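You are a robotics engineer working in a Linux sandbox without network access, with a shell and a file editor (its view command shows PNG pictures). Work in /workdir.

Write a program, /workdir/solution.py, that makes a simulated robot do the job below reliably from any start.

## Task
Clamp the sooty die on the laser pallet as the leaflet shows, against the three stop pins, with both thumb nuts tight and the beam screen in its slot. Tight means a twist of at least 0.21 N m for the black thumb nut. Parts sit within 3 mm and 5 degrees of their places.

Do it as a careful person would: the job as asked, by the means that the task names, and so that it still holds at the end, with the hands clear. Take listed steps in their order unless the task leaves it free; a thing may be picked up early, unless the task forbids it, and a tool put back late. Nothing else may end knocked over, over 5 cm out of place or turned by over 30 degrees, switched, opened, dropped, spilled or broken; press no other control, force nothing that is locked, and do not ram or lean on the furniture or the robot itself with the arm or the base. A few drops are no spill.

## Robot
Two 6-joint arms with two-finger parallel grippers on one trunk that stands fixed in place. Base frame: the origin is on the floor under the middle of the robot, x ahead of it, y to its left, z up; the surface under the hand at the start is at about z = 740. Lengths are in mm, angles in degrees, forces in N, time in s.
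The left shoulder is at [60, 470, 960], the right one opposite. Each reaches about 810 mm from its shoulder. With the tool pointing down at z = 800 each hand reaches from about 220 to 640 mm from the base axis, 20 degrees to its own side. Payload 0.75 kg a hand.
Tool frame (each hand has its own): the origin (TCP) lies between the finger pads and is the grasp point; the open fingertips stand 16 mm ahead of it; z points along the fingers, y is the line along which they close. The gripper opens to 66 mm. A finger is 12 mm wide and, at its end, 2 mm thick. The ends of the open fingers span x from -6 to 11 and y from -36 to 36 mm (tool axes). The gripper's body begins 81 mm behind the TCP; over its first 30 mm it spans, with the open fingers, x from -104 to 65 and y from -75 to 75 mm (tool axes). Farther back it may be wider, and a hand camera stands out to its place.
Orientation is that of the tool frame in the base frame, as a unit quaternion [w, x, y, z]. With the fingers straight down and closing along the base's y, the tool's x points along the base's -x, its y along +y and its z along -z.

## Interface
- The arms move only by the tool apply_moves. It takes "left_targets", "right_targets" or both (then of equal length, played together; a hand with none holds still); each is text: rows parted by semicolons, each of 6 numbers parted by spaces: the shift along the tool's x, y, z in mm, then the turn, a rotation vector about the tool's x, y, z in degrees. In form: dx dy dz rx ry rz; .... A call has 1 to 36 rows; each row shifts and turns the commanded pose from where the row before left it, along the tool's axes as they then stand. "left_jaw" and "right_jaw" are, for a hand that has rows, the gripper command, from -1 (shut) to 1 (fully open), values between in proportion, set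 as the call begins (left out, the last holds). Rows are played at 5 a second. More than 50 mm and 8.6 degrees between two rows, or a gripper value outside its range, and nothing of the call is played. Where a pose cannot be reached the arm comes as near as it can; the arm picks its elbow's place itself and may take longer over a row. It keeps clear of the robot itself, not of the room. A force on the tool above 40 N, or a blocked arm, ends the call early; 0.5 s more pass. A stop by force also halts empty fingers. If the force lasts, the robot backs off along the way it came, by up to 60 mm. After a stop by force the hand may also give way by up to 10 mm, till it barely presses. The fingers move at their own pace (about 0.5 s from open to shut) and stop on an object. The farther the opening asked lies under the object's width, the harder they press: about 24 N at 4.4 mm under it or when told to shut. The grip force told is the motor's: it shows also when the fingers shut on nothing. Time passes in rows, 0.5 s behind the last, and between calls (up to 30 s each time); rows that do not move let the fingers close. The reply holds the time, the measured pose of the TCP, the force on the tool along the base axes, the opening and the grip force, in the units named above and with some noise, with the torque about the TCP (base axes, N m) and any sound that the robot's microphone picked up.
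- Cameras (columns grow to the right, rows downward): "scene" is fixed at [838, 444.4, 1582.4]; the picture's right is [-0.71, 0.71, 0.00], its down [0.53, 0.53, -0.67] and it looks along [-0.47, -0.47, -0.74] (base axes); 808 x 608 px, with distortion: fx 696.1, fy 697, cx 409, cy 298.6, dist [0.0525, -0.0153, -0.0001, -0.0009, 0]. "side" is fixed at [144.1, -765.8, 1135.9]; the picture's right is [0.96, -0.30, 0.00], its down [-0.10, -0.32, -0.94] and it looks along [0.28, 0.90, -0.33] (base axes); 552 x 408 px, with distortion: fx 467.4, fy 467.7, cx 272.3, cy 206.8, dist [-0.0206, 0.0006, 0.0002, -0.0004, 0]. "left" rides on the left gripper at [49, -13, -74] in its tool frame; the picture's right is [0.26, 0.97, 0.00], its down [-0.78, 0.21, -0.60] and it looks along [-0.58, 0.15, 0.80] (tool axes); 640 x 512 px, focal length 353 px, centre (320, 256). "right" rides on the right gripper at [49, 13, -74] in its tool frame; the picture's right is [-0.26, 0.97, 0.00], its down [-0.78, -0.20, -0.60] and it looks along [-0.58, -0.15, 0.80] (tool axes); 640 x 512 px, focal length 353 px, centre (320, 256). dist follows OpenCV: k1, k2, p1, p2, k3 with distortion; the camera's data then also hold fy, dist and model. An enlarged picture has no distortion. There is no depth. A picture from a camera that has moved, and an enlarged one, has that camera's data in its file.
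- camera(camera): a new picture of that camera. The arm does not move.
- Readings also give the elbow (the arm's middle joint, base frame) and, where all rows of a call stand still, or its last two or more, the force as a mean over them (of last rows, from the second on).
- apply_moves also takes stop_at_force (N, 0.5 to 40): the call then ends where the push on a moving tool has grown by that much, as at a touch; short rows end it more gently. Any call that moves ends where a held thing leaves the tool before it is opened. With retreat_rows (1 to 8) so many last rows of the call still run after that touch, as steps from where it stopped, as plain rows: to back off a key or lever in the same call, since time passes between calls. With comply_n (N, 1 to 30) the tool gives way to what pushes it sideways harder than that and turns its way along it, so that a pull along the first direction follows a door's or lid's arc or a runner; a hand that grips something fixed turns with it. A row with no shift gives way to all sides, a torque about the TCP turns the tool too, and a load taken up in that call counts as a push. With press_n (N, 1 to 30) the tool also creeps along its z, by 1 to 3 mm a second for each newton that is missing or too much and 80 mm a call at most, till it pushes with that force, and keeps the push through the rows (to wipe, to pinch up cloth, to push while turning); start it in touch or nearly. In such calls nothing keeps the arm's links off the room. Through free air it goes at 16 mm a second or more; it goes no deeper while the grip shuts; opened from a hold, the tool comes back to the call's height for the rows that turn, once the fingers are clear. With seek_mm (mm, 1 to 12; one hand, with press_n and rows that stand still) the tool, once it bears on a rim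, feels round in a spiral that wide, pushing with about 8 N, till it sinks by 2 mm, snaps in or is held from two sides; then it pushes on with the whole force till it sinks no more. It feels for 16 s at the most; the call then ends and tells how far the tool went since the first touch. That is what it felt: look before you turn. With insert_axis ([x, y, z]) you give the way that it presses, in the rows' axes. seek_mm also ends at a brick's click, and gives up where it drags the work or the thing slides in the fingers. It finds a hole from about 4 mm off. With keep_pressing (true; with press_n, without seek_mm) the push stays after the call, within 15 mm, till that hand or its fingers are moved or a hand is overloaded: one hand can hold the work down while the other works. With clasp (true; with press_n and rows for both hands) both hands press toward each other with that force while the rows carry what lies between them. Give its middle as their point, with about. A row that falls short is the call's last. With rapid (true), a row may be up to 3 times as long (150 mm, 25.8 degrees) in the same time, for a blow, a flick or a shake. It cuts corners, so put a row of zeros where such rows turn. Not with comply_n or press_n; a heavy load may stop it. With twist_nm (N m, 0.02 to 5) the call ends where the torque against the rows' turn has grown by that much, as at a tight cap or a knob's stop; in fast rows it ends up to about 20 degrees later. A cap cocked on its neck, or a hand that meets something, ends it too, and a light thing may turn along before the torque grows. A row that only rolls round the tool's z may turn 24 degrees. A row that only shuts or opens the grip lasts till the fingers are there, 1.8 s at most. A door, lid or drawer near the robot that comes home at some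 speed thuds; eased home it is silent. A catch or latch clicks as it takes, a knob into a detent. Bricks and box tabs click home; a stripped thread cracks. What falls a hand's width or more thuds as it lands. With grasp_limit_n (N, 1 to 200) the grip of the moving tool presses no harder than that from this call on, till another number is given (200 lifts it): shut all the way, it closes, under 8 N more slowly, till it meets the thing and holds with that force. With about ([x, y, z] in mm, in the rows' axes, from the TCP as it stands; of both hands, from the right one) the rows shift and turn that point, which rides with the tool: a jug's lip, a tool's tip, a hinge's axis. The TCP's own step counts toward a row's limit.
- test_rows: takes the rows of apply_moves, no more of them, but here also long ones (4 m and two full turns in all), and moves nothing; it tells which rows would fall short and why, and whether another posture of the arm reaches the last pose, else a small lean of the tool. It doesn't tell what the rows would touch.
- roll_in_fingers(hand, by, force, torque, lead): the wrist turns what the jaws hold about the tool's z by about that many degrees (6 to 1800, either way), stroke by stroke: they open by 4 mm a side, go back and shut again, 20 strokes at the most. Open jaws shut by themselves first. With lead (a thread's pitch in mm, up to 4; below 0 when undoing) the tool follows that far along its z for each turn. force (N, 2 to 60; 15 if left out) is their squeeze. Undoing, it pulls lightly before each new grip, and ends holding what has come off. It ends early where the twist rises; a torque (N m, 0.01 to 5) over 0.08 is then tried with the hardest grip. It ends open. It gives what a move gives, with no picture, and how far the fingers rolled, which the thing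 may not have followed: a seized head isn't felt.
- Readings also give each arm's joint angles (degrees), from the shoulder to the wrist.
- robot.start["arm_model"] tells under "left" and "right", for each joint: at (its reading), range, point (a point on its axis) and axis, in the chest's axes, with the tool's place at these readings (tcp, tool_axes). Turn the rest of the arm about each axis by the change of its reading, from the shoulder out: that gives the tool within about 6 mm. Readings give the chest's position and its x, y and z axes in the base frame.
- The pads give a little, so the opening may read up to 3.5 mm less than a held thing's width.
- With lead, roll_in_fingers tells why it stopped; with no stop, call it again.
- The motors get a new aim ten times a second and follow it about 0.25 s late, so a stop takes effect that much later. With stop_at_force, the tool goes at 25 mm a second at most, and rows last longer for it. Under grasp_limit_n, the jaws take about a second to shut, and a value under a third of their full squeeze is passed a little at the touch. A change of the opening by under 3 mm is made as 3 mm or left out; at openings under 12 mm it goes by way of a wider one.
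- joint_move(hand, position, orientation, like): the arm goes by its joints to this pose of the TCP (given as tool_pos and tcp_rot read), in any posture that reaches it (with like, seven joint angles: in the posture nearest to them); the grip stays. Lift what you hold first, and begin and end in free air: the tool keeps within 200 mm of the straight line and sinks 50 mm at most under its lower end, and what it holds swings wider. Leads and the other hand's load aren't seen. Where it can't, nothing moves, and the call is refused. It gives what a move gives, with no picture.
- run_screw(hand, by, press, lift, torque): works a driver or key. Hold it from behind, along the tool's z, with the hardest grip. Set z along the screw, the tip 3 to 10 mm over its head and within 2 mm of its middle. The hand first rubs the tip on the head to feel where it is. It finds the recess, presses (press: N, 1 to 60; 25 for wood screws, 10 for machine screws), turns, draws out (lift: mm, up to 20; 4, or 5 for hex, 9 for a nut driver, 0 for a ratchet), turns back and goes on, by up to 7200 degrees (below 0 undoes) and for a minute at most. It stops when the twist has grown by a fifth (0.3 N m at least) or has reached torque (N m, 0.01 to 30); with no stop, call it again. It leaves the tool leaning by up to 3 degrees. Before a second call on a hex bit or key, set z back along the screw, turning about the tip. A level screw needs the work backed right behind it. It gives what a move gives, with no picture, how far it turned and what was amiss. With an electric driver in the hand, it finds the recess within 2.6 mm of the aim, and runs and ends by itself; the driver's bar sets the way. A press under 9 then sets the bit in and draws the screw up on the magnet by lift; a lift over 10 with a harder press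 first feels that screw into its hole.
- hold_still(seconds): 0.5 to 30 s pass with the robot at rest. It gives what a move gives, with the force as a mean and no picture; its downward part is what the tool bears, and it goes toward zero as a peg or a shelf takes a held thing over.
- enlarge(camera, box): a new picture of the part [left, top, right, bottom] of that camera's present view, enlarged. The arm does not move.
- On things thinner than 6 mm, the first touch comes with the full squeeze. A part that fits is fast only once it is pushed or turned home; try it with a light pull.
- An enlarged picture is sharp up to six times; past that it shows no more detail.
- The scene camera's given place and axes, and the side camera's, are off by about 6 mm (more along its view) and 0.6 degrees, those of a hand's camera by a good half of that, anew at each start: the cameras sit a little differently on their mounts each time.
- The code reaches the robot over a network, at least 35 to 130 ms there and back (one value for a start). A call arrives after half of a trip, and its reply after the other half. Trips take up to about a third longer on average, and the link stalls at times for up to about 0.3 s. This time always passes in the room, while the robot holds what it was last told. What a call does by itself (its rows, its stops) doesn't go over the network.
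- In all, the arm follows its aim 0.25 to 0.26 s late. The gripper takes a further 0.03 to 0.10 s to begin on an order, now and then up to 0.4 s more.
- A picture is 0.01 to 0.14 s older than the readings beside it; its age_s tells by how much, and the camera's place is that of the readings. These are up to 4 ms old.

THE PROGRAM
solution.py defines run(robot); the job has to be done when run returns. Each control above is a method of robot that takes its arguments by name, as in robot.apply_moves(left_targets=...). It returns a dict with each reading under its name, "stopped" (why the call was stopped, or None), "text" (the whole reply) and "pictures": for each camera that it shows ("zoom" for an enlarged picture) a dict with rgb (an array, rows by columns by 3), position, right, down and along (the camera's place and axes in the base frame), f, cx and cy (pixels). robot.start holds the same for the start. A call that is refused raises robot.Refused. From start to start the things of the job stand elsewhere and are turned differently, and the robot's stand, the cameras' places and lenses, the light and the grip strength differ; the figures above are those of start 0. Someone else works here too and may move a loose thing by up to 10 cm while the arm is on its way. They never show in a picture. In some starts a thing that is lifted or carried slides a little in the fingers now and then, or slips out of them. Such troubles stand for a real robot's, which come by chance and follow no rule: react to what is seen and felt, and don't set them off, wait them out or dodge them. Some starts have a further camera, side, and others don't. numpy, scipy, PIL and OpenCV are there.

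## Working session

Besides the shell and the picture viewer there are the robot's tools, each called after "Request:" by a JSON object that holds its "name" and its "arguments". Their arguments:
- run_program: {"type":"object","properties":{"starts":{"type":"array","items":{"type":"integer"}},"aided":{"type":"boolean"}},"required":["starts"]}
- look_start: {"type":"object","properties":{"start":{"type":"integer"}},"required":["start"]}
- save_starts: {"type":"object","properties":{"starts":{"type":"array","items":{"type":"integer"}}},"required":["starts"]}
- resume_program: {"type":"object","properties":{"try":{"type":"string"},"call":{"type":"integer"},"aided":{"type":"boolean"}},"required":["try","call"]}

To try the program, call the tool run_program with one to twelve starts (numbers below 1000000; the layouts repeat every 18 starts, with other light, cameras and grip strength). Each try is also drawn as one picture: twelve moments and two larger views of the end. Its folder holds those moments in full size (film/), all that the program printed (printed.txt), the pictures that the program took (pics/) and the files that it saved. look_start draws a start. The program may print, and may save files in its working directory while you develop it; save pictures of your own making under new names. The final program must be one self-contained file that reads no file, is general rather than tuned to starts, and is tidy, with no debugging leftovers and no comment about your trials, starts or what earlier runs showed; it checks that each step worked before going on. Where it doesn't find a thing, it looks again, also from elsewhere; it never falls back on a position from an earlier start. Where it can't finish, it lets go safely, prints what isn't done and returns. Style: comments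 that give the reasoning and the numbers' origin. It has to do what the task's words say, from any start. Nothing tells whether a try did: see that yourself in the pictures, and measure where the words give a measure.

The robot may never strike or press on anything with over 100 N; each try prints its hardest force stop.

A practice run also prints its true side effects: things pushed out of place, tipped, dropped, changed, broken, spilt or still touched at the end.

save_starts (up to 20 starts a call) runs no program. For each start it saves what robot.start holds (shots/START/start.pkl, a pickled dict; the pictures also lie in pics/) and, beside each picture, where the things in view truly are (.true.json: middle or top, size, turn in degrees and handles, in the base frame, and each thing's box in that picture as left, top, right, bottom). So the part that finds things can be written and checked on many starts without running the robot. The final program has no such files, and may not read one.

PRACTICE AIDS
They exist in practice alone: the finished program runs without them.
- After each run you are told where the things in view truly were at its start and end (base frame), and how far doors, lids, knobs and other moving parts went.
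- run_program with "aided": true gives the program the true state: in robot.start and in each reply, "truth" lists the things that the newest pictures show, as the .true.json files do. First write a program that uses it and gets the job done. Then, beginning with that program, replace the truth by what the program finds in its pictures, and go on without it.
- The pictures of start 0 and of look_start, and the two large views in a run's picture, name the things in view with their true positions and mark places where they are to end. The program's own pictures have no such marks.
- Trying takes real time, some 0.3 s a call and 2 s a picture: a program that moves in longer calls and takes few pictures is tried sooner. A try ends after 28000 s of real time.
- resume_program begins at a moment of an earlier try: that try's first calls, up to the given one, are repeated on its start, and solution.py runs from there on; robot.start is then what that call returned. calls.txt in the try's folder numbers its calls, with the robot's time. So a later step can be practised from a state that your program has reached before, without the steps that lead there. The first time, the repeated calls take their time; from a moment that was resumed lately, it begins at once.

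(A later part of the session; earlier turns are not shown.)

View /workdir/pics/m.png

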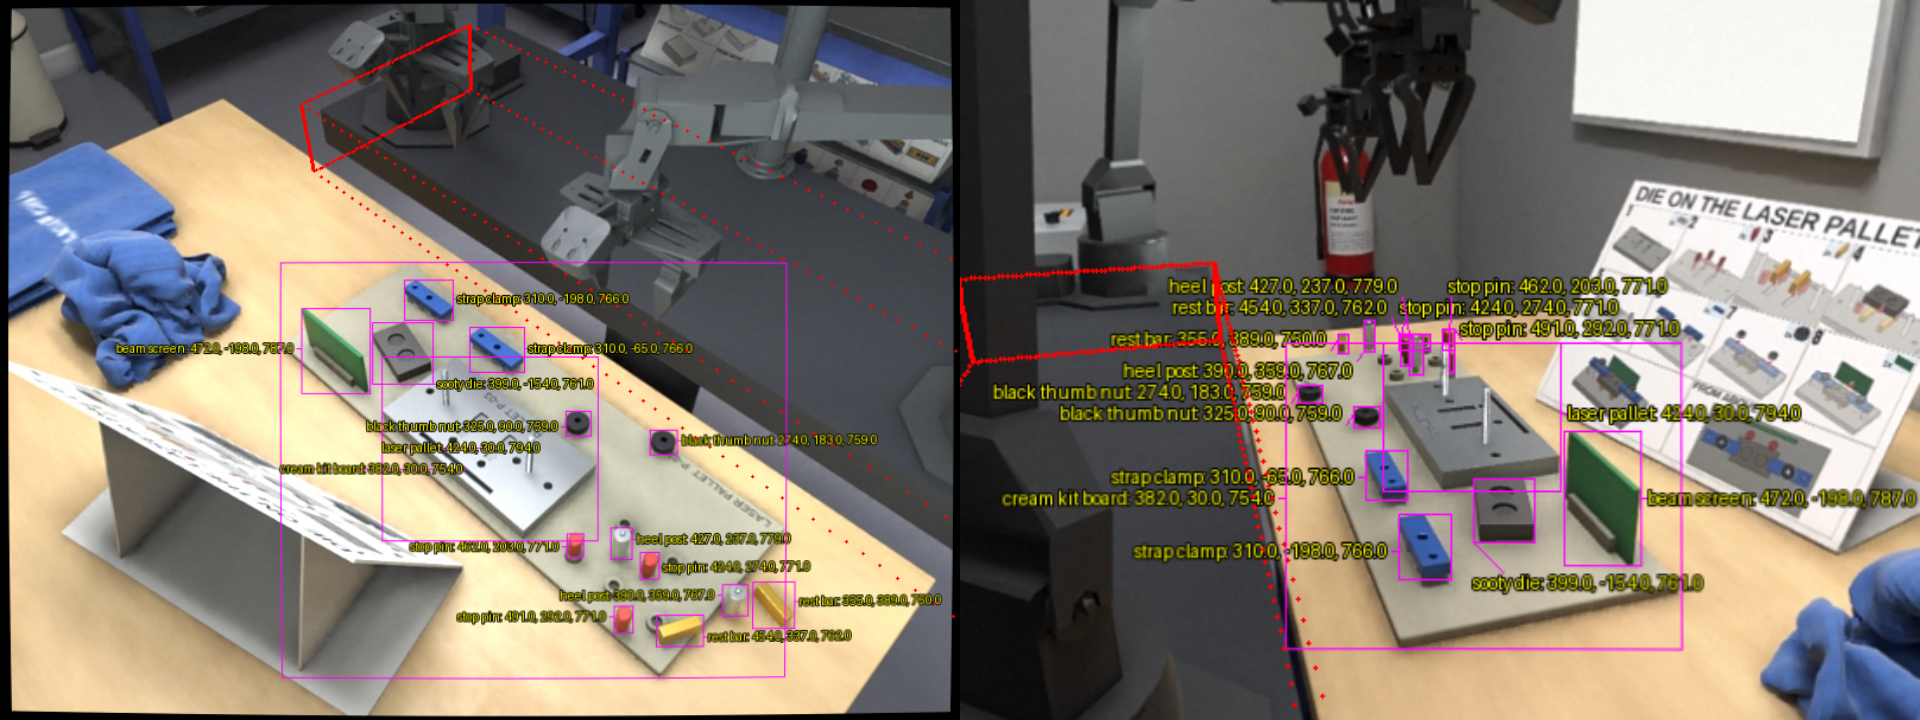

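```bash
cd /workdir; wc -l src/*; cat src/20_view.py src/25_kit.py
```

```text
     9 src/00_head.py
    40 src/01_note.py
   237 src/10_geom.py
   293 src/20_view.py
   219 src/25_kit.py
   123 src/30_chain.py
   161 src/35_site.py
   200 src/40_arm.py
   137 src/45_hand.py
    87 src/50_find.py
   227 src/60_plan.py
   360 src/70_work.py
   198 src/80_job.py
  2291 total
# ---------------------------------------------------------------------------
# Pictures, and the fit of a shape's edges to them.
# ---------------------------------------------------------------------------

class View:
    """A picture without distortion, the camera's pose, and the fingers in front of it."""

    def __init__(self, picture, camera=None):
        rgb = np.asarray(picture["rgb"], np.uint8)
        self.f, self.centre = float(picture["f"]), np.array([picture["cx"], picture["cy"]], float)
        if picture.get("dist") is not None:
            K = np.array([[self.f, 0, self.centre[0]], [0, self.f, self.centre[1]], [0, 0, 1]])
            lens = K.copy()
            lens[1, 1] = picture.get("fy", self.f)
            rgb = cv2.undistort(rgb, lens, np.asarray(picture["dist"], float), None, K)
        self.rgb = rgb
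        self.size = np.array(rgb.shape[1::-1])
        self.smooth = cv2.GaussianBlur(rgb.astype(np.float32), (0, 0), 0.7)
        axes = np.array([picture["right"], picture["down"], picture["along"]], float).T
        self.stated = pose(Rotation.from_matrix(axes).as_matrix(), picture["position"])
        self.camera = self.stated if camera is None else camera
        self.fingers = []       # (shape, pose in the camera's frame)
        self.gain = np.ones(3)  # of red, green and blue, to make up for the light
        self._edges = {}

    def project(self, points):
        p = apply(inv(self.camera), points)
        return p[..., :2] / np.maximum(p[..., 2:], 1e-3) * self.f + self.centre - PIXEL_MIDDLE

    def rays(self, pixels):
        p = (np.asarray(pixels, float) + PIXEL_MIDDLE - self.centre) / self.f
        return np.concatenate([p, np.ones(p.shape[:-1] + (1,))], -1) @ self.camera[:3, :3].T

    def on_level(self, pixels, z):
        rays, eye = self.rays(pixels), self.camera[:3, 3]
        return eye + rays * ((z - eye[2]) / np.minimum(rays[..., 2:], -1e-3))

    def inside(self, pixels, margin=2):
        return ((pixels >= margin) & (pixels < self.size - 1 - margin)).all(-1)

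    def sees(self, points, others=(), grow=1.0):
        """Which points are in the picture, hidden neither by the fingers nor by the others."""
        points = np.atleast_2d(points)
        seen = self.inside(self.project(points), 3)
        covers = [(s, self.camera @ T, 1.0) for s, T in self.fingers] + [(s, T, grow) for s, T in others]
        for shape, T, extra in covers:
            if seen.any():
                back = inv(T)
                seen[seen] = ~shape.hides(apply(back, points[seen]), apply(back, self.camera[:3, 3]), extra)
        return seen

    def scale(self, point):
        """Pixels to the millimetre at a world point."""
        return self.f / max(apply(inv(self.camera), point)[2], 1)

    def cover(self, things):
        """A mask of the pixels in which these (shape, world pose) lie."""
        mask = np.zeros(self.rgb.shape[:2], np.uint8)
        for shape, T in things:
            for solid in shape.solids:
                corners = apply(T, solid.corners)
                if apply(inv(self.camera), corners)[:, 2].max() > 0:
                    pixels = np.clip(self.project(corners), -2e4, 2e4).astype(np.int32)
                    cv2.fillConvexPoly(mask, cv2.convexHull(pixels), 1)
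        return mask > 0

    def clear(self):
        """The pixels that the fingers leave free."""
        return ~self.cover([(shape, self.camera @ T) for shape, T in self.fingers])

    def without(self, things):
        """The same picture, with the pixels of these things left out of searches."""
        view = copy.copy(self)
        view.clear, view._edges = self.clear & ~self.cover(things), {}
        return view

    def hsv(self):
        return cv2.cvtColor(np.minimum(self.smooth * self.gain / 255, 1).astype(np.float32), cv2.COLOR_RGB2HSV)

    def edges(self, blur):
        """For each of WAYS directions, how clearly each pixel lies on an edge across it: 0 to 1."""
        if blur not in self._edges:
            soft = cv2.GaussianBlur(self.smooth, (0, 0), blur)
            gx, gy = (cv2.Sobel(soft, cv2.CV_32F, i, 1 - i, scale=blur * 2.5 / 8) for i in (1, 0))
            xx, xy, yy = (cv2.transform(g, np.full((1, 3), 1 / 3)) for g in (gx * gx, gx * gy, gy * gy))
            total = xx + yy + 1e-6
            strength = 255 * total / (total + 12.0 ** 2) * self.clear      # a step of 12 grey levels counts half
            strength[[0, -1]] = strength[:, [0, -1]] = 0
            cos, sin = (xx - yy) / (2 * total), xy / total
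            self._edges[blur] = np.array([
                (np.square(np.square(cv2.addWeighted(cos, np.cos(2 * a), sin, np.sin(2 * a), 0.5))) * strength)
                .astype(np.uint8) for a in np.arange(WAYS) * np.pi / WAYS])
        return self._edges[blur]

    def index(self, points, shifts=None):
        """Where in the flattened picture the points fall, or the points moved by each of the shifts."""
        p = apply(inv(self.camera), points).astype(np.float32)
        x, y, z = p[..., 0], p[..., 1], p[..., 2]
        if shifts is not None:
            s = (shifts @ self.camera[:3, :3]).astype(np.float32)
            x, y, z = x + s[:, :1], y + s[:, 1:2], z + s[:, 2:]
        scale = np.float32(self.f) / np.maximum(z, 1)
        column, row = (np.clip(v * scale + np.float32(c), 0, n - 1).astype(np.int32)
                       for v, c, n in zip((x, y), self.centre, self.size))
        return row * np.int32(self.size[0]) + column

    def colours(self, pixels):
        pixels = np.asarray(pixels, np.float32)
        flat = pixels.reshape(len(pixels), -1, 2)
        found = cv2.remap(self.smooth, flat, None, cv2.INTER_LINEAR, borderMode=cv2.BORDER_REPLICATE)
        return found.reshape(pixels.shape[:-1] + (3,))


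PIXEL_MIDDLE = 0.5      # cx and cy count from the picture's corner, arrays from a pixel's middle
WAYS = 16
FAINT_EDGE = 2.0        # grey levels a pixel; the cameras' grain stays under it


def visible_edges(view, shape, T, others=(), spacing=3.0):
    """Edge points of the shape at T, about spacing pixels apart, and their normals in the picture.

    With others=None, points count even where they are hidden or outside the picture.
    """
    points, tangents = shape.outline(apply(inv(T), view.camera[:3, 3]))
    points, tangents = apply(T, points), tangents @ T[:3, :3].T
    pixels = view.project(points)
    along = view.project(points + 0.05 * tangents) - pixels
    stretch = norm(along) / 0.05 * min(shape.pitch, 1.5)
    keep = np.diff(np.floor(np.r_[0, np.cumsum(np.minimum(stretch / spacing, 1))])) > 0
    if keep.any() and others is not None:
        keep[keep] = view.sees(points[keep], others)
    return points[keep], unit(along[keep])[:, ::-1] * (1, -1)


def pixel_jacobian(view, points, pivot):
    """Pixels per mm and per degree of a small motion about the pivot pose, along its axes."""
    p = apply(inv(view.camera), points)
    lens = np.zeros((len(p), 2, 3))
    lens[:, 0, 0] = lens[:, 1, 1] = view.f / p[:, 2]
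    lens[:, :, 2] = -view.f * p[:, :2] / p[:, 2:] ** 2
    axes = pivot[:3, :3].T
    motion = np.concatenate([np.broadcast_to(axes, (len(p), 3, 3)),
                             np.cross(axes, (points - pivot[:3, 3])[:, None]) * DEG], 1)
    return lens @ view.camera[:3, :3].T @ motion.transpose(0, 2, 1)


def edge_peaks(view, pixels, normals, reach):
    """Along each normal: the offsets of the colour steps found there, and their steepness."""
    s = np.arange(-reach - 2, reach + 3, dtype=float)
    tangents = normals[:, ::-1] * (-1, 1)
    grid = (pixels[:, None, None] + s[None, :, None, None] * normals[:, None, None]
            + np.array([-1.3, 0, 1.3])[None, None, :, None] * tangents[:, None, None])
    profile = view.colours(grid).mean(2)
    steep = norm(profile[:, 2:] - profile[:, :-2]) / (2 * np.sqrt(3))
    a, b, c = steep[:, :-2], steep[:, 1:-1], steep[:, 2:]
    peak = (b > a) & (b >= c) & (b > FAINT_EDGE)
    offsets = s[2:-2] + 0.5 * (a - c) / np.minimum(a - 2 * b + c, -1e-6)
    return np.where(peak, offsets, 1e3), np.where(peak, b, 0)


class Fit:
    """The result of a fit: the pose, the share of edge points that lie on edges, their number."""

    def __init__(self, T, share=0.0, count=0, spread=None, least_share=1.0):
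        self.pose, self.share, self.count = T, share, count
        self.spread = np.eye(6) * 1e4 if spread is None else spread
        self.merit = count - 0.5 * (count / max(share, 1e-9) - count)      # hits less half the misses
        self.good = share > least_share and count > 40


def fit_edges(views, shape, T, doubt, others=(), pivot=None, reaches=(8, 4, 2), anchor=None):
    """Move the shape from T until its edges lie on the pictures' edges.

    doubt is the standard deviation of the pose anchor (T if left out), along and about the
    axes of the pose pivot (the anchor itself if left out); it holds what the pictures leave open.
    """
    anchor = T if anchor is None else anchor
    pivot = anchor if pivot is None else pivot
    prior = np.diag(np.asarray(doubt, float) ** -2.0)
    to_anchor = inv(pivot) @ anchor
    result = Fit(T)
    for reach in reaches:
        frame = T @ inv(to_anchor)
        away = step_between(pivot, frame)
        rows, offsets, weights = [], [], []
        for view in views:
            points, normals = visible_edges(view, shape, T, others)
            if len(points):
                o, steep = edge_peaks(view, view.project(points), normals, int(reach) + 1)
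                rows.append(np.einsum("ni,nij->nj", normals, pixel_jacobian(view, points, frame)))
                offsets.append(o)
                weights.append(steep / (steep + 3 * FAINT_EDGE))
        if sum(map(len, rows)) < 8:
            return Fit(T)
        J, offsets, weights = np.vstack(rows), np.vstack(offsets), np.vstack(weights)
        x = np.zeros(6)
        for width in np.geomspace(reach * 0.7, max(reach * 0.25, 0.6), 7):
            # Each point is drawn to the steps near it, softly at first and then only to the nearest.
            miss = offsets - (J @ x)[:, None]
            pull = weights * np.exp(-0.5 * np.minimum((miss / width) ** 2, 60))
            total = pull.sum(1)
            aim = (pull * miss).sum(1) / np.maximum(total, 1e-9)
            # Neighbouring points err together: about eight of them count as one.
            w = total / (total + 0.15) / (8 * max(width, 0.5) ** 2)
            information = J.T @ (J * w[:, None]) + prior
            x += np.linalg.solve(information, J.T @ (w * aim) - prior @ (away + x))
        T = stepped(frame, x) @ to_anchor
        on_edge = np.abs(offsets - (J @ x)[:, None]).min(1) < 1.0
        result = Fit(T, on_edge.mean(), int(on_edge.sum()), np.linalg.inv(information), shape.least_share)
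    return result


def edge_score(view, index, normals, blur):
    """How well each row of pixels lies on edges across the normals: 0 to 1."""
    way = np.rint(np.arctan2(normals[:, 1], normals[:, 0]) / np.pi * WAYS).astype(np.int32) % WAYS
    return view.edges(blur).take(index + way * np.int32(view.size.prod())).sum(-1) / (255 * len(normals))


def search_edges(view, shape, T, doubt, others=(), pivot=None, tries=4):
    """Poses within the doubt of T that match the picture best, by a narrowing random search."""
    pivot = T if pivot is None else pivot
    points, normals = visible_edges(view, shape, T, others, spacing=5.0)
    if len(points) < 8:
        return [T]
    pick = np.linspace(0, len(points) - 1, min(len(points), 200)).astype(int)
    points, normals = points[pick], normals[pick]
    local = apply(inv(pivot), points)
    doubt = np.asarray(doubt, float)
    J = pixel_jacobian(view, points, pivot) * doubt
    gram = np.einsum("nij,nik->jk", J, J) / len(J)
    gains, modes = np.linalg.eigh(gram)
    gains = np.sqrt(np.maximum(gains, 1e-9))      # pixels moved by one deviation of each mode
    rng = np.random.default_rng(0)
    seeds, blur = np.zeros((1, 6)), float(np.clip(np.ceil(gains[-1] / 7), 1, 8))
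    spread, number = np.ones(6) * 1.2, 4000
    while True:
        z = seeds[np.arange(number) % len(seeds)] + rng.normal(size=(number, 6)) * spread
        z[:len(seeds)] = seeds
        x = z @ modes.T * doubt
        turns = Rotation.from_rotvec(x[:, 3:] * DEG).as_matrix()
        moved = apply(pivot, local @ turns.transpose(0, 2, 1) + x[:, None, :3])
        score = edge_score(view, view.index(moved), normals, blur) - 0.004 * (z * z).sum(1)
        best = []
        rest = np.argsort(-score)[:400]
        while len(rest) and len(best) < 12:
            best.append(rest[0])
            rest = rest[norm((z[rest] - z[rest[0]]) * gains) > 1.5 * blur]
        seeds = z[best]
        if blur == 1 and number < 4000:
            return [stepped(pivot, x[k]) @ inv(pivot) @ T for k in best[:tries]]
        spread, number = np.minimum(1.2 * blur / gains, 0.7), 1800
        blur = max(float(np.floor(blur * 0.65)), 1.0)


def locate(views, shape, T, doubt, others=(), pivot=None, tries=3):
    """Search round T in the first view, then fit in all of them; the best fit wins."""
    fits = [fit_edges(views, shape, start, doubt, others, pivot, (5, 3, 2), T)
            for start in [T] + search_edges(views[0], shape, T, doubt, others, pivot, tries)]
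    return max(fits, key=lambda fit: fit.merit)


def grid(xs, ys, zs=(0,)):
    return np.array(list(itertools.product(xs, ys, zs)), float)


def scan(view, shape, turns, places, blur, count=60):
    """The edge score of the shape for each of the turns (rows) at each of the places (columns)."""
    scores = np.zeros((len(turns), len(places)))
    # Within a cell of 80 mm the camera sees about the same outline.
    cells = np.unique(np.floor((places - places.min(0))[:, :2] / 80), axis=0, return_inverse=True)[1].ravel()
    for cell in np.unique(cells):
        here = places[cells == cell]
        middle = here.mean(0)
        for k, R in enumerate(turns):
            points, normals = visible_edges(view, shape, pose(R, middle), None, 2.0)
            if len(points):
                pick = np.linspace(0, len(points) - 1, count).astype(int)
                index = view.index(points[pick], here - middle)
                scores[k, cells == cell] = edge_score(view, index, normals[pick], blur)
    return scores


def best_poses(scores, turns, places, apart, number):
    """The best of a scan, each at least so far from the better ones, as (score, pose)."""
    best, turn = scores.max(0), scores.argmax(0)
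    found = []
    while len(found) < number and best.max() > 0:
        k = best.argmax()
        found.append((best[k], pose(turns[turn[k]], places[k])))
        best[norm((places - places[k])[:, :2]) < apart] = 0
    return found
# ---------------------------------------------------------------------------
# The kit. The world's origin is the middle of the pallet's top; x points away
# from the robot, y to its left. Sizes are measured in the hand cameras' pictures.
# ---------------------------------------------------------------------------

BOARD_TOP, TABLE_TOP, TABLE_FRONT, TABLE_LEFT = -20.0, -32.0, -225.0, 465.0
BOARD = Shape().block((-159, -319.5, BOARD_TOP - 1), (74.5, 319.5, BOARD_TOP))
BOARD_COLOUR = np.array([160, 153, 128])     # in the middling light in which the parts' colours are given
STUDS = [np.array([0.0, y, 63.4]) for y in (70, -70)]      # their tips
RIBS = np.array([(-114.0, -95, -12), (-114, -228, -12)])     # the straps are kept on these
SCREEN_RAILS = pose(rot_z(90), (48, -228, 15))      # the screen's pose in them
RINGS = [(38, 173), (38, 229), (38, 285), (-28, 191), (-28, 257)]


def pallet_shape():
    shape = Shape(1.5).box((-62.5, -120, BOARD_TOP), (62.5, 120, 0))
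    for hole in ((32.3, 24), (32.3, -24), (0, 50.3), (0, 100), (0, -100)):
        shape.circle(np.r_[hole, 0], 5.2)
    for y in (24, -24):
        shape.rectangle((-22.45, y - 6.55), (22.45, y + 6.55), 0)
    shape.rectangle((48.8, -60.4), (55.2, 60.4), 0)
    for stud in STUDS:
        shape.lathe([(4, 0), (4, stud[2] - 1), (3, stud[2])], stud * (1, 1, 0))
    return shape


def fixture_shape():
    """The pallet and the board under it."""
    shape = pallet_shape()
    shape.rectangle((-159, -319.5), (74.5, 319.5), BOARD_TOP - 0.5)
    shape.block((-159, -319.5, TABLE_TOP), (74.5, 319.5, BOARD_TOP - 0.5))
    for ring in RINGS:
        shape.lathe([(9.95, BOARD_TOP), (9.95, -10)], np.r_[ring, 0]).circle(np.r_[ring, -10], 5.75)
    for x in (38.4, 51.6):      # the rails that hold the beam screen
        shape.box((x, -268.4, BOARD_TOP), (x + 6, -188.4, -4.6))
    for x, y, z in RIBS:
        shape.block((x - 11, y - 20, BOARD_TOP), (x + 11, y + 20, z - 0.3))
    return shape


# A finger's sections as (z, least x, most x, least y, most y) in the tool's frame, with the gripper
# shut. It is a wedge with a round knuckle behind it; what it can touch is reckoned as a hull round both.
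FINGER_HULL = [(16, -1, 8.9, -0.1, 1.9), (-14, -11.4, 19.3, 2.8, 15), (-40, -21, 33, 5, 28), (-72, -21, 28, 7, 29)]
FINGER_ITSELF = [(16, -1, 8.9, -0.1, 1.9), (-40, -21, 21.5, 6, 27), (-52, -21, 31, 7.5, 27), (-72, -21, 28, 9.6, 29)]


def finger_shape(sections, side):
    shape = Shape()
    for pair in zip(sections, sections[1:]):
        shape.solids.append(Solid([(x, side * y, z) for z, x0, x1, y0, y1 in pair
                                   for x in (x0, x1) for y in (y0, y1)]))
    return shape


def fingertip_outline(opening):
    """The three edges of each fingertip that the hand's camera sees against the background."""
    shape, facing = Shape(0.7), unit((1, 0, -1))
    for side in (1, -1):
        for a, b in [((-1, -0.13, 16), (8.9, -0.13, 16)), ((-1, -0.13, 16), (-7.95, 1.8, -4)),
                     ((8.9, 1.9, 16), (12.9, 10.6, -4))]:
            shape.line(*[(x, side * (opening / 2 + y), z) for x, y, z in (a, b)], facing, facing)
    return shape


PALLET, FIXTURE = pallet_shape(), fixture_shape()
FINGERS, FINGERS_SEEN = ({side: finger_shape(sections, side) for side in (1, -1)}
                         for sections in (FINGER_HULL, FINGER_ITSELF))

LEVEL = 3.0     # degrees; a fit gives a small part's tilt to about one


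def is_level(R):
    return np.abs(R[2]).max() > np.cos(LEVEL * DEG)


class Kind:
    """A kind of part. Its frame lies in its middle, z up as it is fitted, x along its length.

    colour is its ranges of hue (degrees), saturation and value; rests are the ways it can stand
    or lie, the usual one first; turns are those that leave it the same, if it isn't round.
    """

    def __init__(self, name, shape, colour, rests, turns=None):
        self.name, self.shape, self.colour, self.rests = name, shape, colour, rests
        self.round = turns is None
        self.turns = np.array([pose(R) for R in turns or [rot_z(a) for a in range(0, 360, 10)]])
        self.corners = np.vstack([solid.corners for solid in shape.solids])
        self.half = self.corners.max(0)
        self.skin = np.vstack([solid.skin(15) for solid in shape.solids])

    def foot(self, R):
        """How far its middle is over its lowest point, turned by R."""
        return -(self.corners @ R[2]).min()

    def levelled(self, T):
        """T made level where it is so within a fit's error; a lying round part gets its y level."""
        R = T[:3, :3]
        if self.round and abs(R[2, 2]) < np.cos(LEVEL * DEG):
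            return T @ pose(rot_z(heading(R[2])))
        upmost = R[:, np.abs(R[2]).argmax()]
        return pose(shortest_turn(upmost * np.sign(upmost[2]), UP) @ R, T[:3, 3]) if is_level(R) else T

    def nearest_alike(self, T, to):
        """The pose that looks the same as T and is turned least from the pose to."""
        if self.round:
            return pose(shortest_turn(to[:3, 2], T[:3, 2]) @ to[:3, :3], T[:3, 3])
        return max(T @ self.turns, key=lambda A: np.trace(A[:3, :3].T @ to[:3, :3]))

    def difference(self, A, B):
        """How far apart two poses of it are, in mm and in degrees."""
        step = step_between(A, self.nearest_alike(B, A))
        return norm(step[:3]), norm(step[3:])

    def headings(self, rest, step):
        """The rest turned about the vertical in steps of about so many degrees, none twice."""
        alike = lambda yaw: self.difference(pose(rest), pose(rot_z(yaw) @ rest))[1] < 1
        period = 0 if alike(90) else 180 if alike(180) else 360
        return [rot_z(a) @ rest for a in np.linspace(0, period, max(round(period / step), 1), endpoint=False)]


def turned_shape(height, *profiles):
    shape = Shape(0.5)
    for profile in profiles:
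        shape.lathe(profile, (0, 0, -height / 2))
    return shape


def box_shape(half, rounding, holes=()):
    shape = Shape(0.8).box(-np.array(half), half, rounding)
    for x, radius, face in holes:
        shape.circle(np.array([x, 0, face * half[2]]), radius, (0, face), (0, face))
    return shape


SHANK = [(3.6, 0), (5, 1.4), (5, 12)]
HALF_TURNS = [np.eye(3), rot_z(180), rot_x(180), rot_y(180)]
NUT_WIDTH = 29.5
STUD_HOLE = -2.3        # where along a strap; the hole for the post's peg is 30 farther

AS_FITTED, ON_SIDE, ON_END, UPSIDE_DOWN = np.eye(3), rot_x(90), rot_y(90), rot_x(180)
LEANING = rot_y(24)     # a bar with one end on the board and the other on the table

PIN = Kind("stop pin", turned_shape(38, SHANK, [(8, 12), (8, 36.5), (6.5, 38)]),
           ((-22, 22), (0.42, 1), (0.08, 1)), (AS_FITTED, ON_SIDE, UPSIDE_DOWN))
POST = Kind("heel post", turned_shape(53, SHANK, [(9, 12), (9, 45.6), (8.6, 46)], [(3, 46), (3, 51.4), (1.4, 53)]),
            ((-180, 180), (0, 0.6), (0, 1)), (AS_FITTED, ON_SIDE))      # a mirror: any pale colour
NUT = Kind("thumb nut", turned_shape(15, [(9, 0), (9, 4)], [(14.6, 4), (14.6, 14.4), (14, 15)])
           .circle(7.5 * UP, 4.3).circle(-7.5 * UP, 5.2, (0, -1), (0, -1)),
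           ((-180, 180), (0, 0.6), (0, 0.38)), (AS_FITTED, ON_SIDE, UPSIDE_DOWN))
NUT.shape.least_share = 0.45        # black as it is, its inner edges hardly show
BAR = Kind("rest bar", box_shape((22, 6, 10.5), 0.4),
           ((26, 62), (0.45, 1), (0.12, 1)), (AS_FITTED, ON_SIDE, LEANING, ON_END), HALF_TURNS)
DIE = Kind("die", box_shape((42, 24, 9), 0.6, [(16, 11.45, 1), (-16, 11.45, 1)]),
           ((-180, 180), (0, 0.25), (0, 0.5)), (AS_FITTED, UPSIDE_DOWN, ON_SIDE, ON_END), HALF_TURNS[:2])
STRAP = Kind("strap clamp", box_shape((39, 12, 6), 0.4, [(STUD_HOLE + dx, r, face) for face in (1, -1)
                                                        for dx, r in ((0, 5), (30, 4.1))]),
             ((-165, -115), (0.3, 1), (0.05, 1)), (AS_FITTED, ON_SIDE, ON_END), HALF_TURNS[::2])
SCREEN = Kind("beam screen", box_shape((60, 3, 35), 0.35),      # flat, it would be too wide for the fingers
              ((95, 165), (0.3, 1), (0.05, 1)), (AS_FITTED,), HALF_TURNS)

# In N, as the arm bears them; the small parts' weight is lost in the joints' friction.
WEIGHTS = {DIE: 5.0, STRAP: 1.5}


class Seat:
    """Where a part is put. On its way down it can first catch on something entry mm higher.

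    lead is the point of it that has to find its way in. It may come down off its place by aside,
    and turned about the lead by rock; well past the entry it then goes over to its place, and on
    by the share beyond of aside, to lean on the wall there. Let go, a rocked part drops level.
    The task allows 3 mm and 5 degrees; slack leaves room for what a picture can be off by.
    """

    def __init__(self, kind, T, entry=0, lead=None, aside=(0, 0), rock=(0, 0, 0), beyond=0, slack=(2.2, 3.8)):
        self.kind, self.pose, self.entry, self.beyond, self.slack = kind, T, entry, beyond, slack
        self.aside, self.rock = np.array(aside), np.array(rock)
        self.lead = apply(T, -kind.foot(T[:3, :3]) * T[2, :3] if lead is None else lead)

    def mirrored(self):
        """The same seat, entered with the part's other end first."""
        twin = copy.copy(self)
        twin.lead = apply(turned_about(rot_z(180), self.pose[:3, 3]), self.lead)
        twin.aside, twin.rock = -self.aside, -self.rock
        return twin

    def way_in(self):
        """The motions that take the part from its place to each step of its way there, and lower.

        The steps are so short that catching on a rim does no harm.
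        """
        steps = [(self.entry + z, 1) for z in (3, 1, -1, -3, -5.5)]
        if self.aside.any():
            steps += [(self.entry - 5.5, side) for side in (0, -self.beyond)]
        steps += [(z, -self.beyond) for z in np.arange(self.entry - 8, -7.5, -2.5)]
        return [shift(*side * self.aside, z) @ turned_about(rot_vec(self.rock), self.lead) for z, side in steps]

    def holds(self, T):
        return all(np.less(self.kind.difference(self.pose, T), self.slack))

    def __str__(self):
        return f"the {self.kind.name} at ({self.pose[0, 3]:.0f}, {self.pose[1, 3]:.0f}) on the pallet"


THREAD_START, NUT_HOME, THREAD_PITCH = 61.5, 53.6, 1.25     # heights of a nut's middle; an M8 thread

# The leaflet's steps, in its order. The nuts are tightened before the last one.
SEATS = [
    *(Seat(PIN, shift(x, y, 7), 12) for x, y in ((32.3, 24), (32.3, -24), (0, 50.3))),
    # Pockets and slot leave under half a millimetre: one end goes in first and feels for its wall.
    # The rock is such that the other end is just inside when the first is at the bottom.
    *(Seat(BAR, shift(0, y, 5.5), 5, (-22, 0, -10.5), (1.8, 0), (0, -5, 0), 1) for y in (24, -24)),
    # The die comes down clear of the pins' heads and then goes over against them. It touches them
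    # at 0.3, and they have so much play in their holes that they would give way to a push.
    Seat(DIE, pose(rot_z(90), (0.6, 0.6, 25)), 10, aside=(-1.8, -1.8), slack=(1.8, 2.5)),
    *(Seat(POST, shift(0, y, 14.5), 12) for y in (100, -100)),
    *(Seat(STRAP, pose(rot_z(a)) @ shift(70 - STUD_HOLE, 0, 40), 29.5, (STUD_HOLE, 0, -6)) for a in (90, -90)),
    *(Seat(NUT, shift(0, y, THREAD_START), 9.5, slack=(2.2, 8)) for y in (70, -70)),
    Seat(SCREEN, pose(rot_z(90), (52, 0, 22)), 13, (-60, 0, -35), (0, 3), (3.7, 0, 0), 0.7),
]
```

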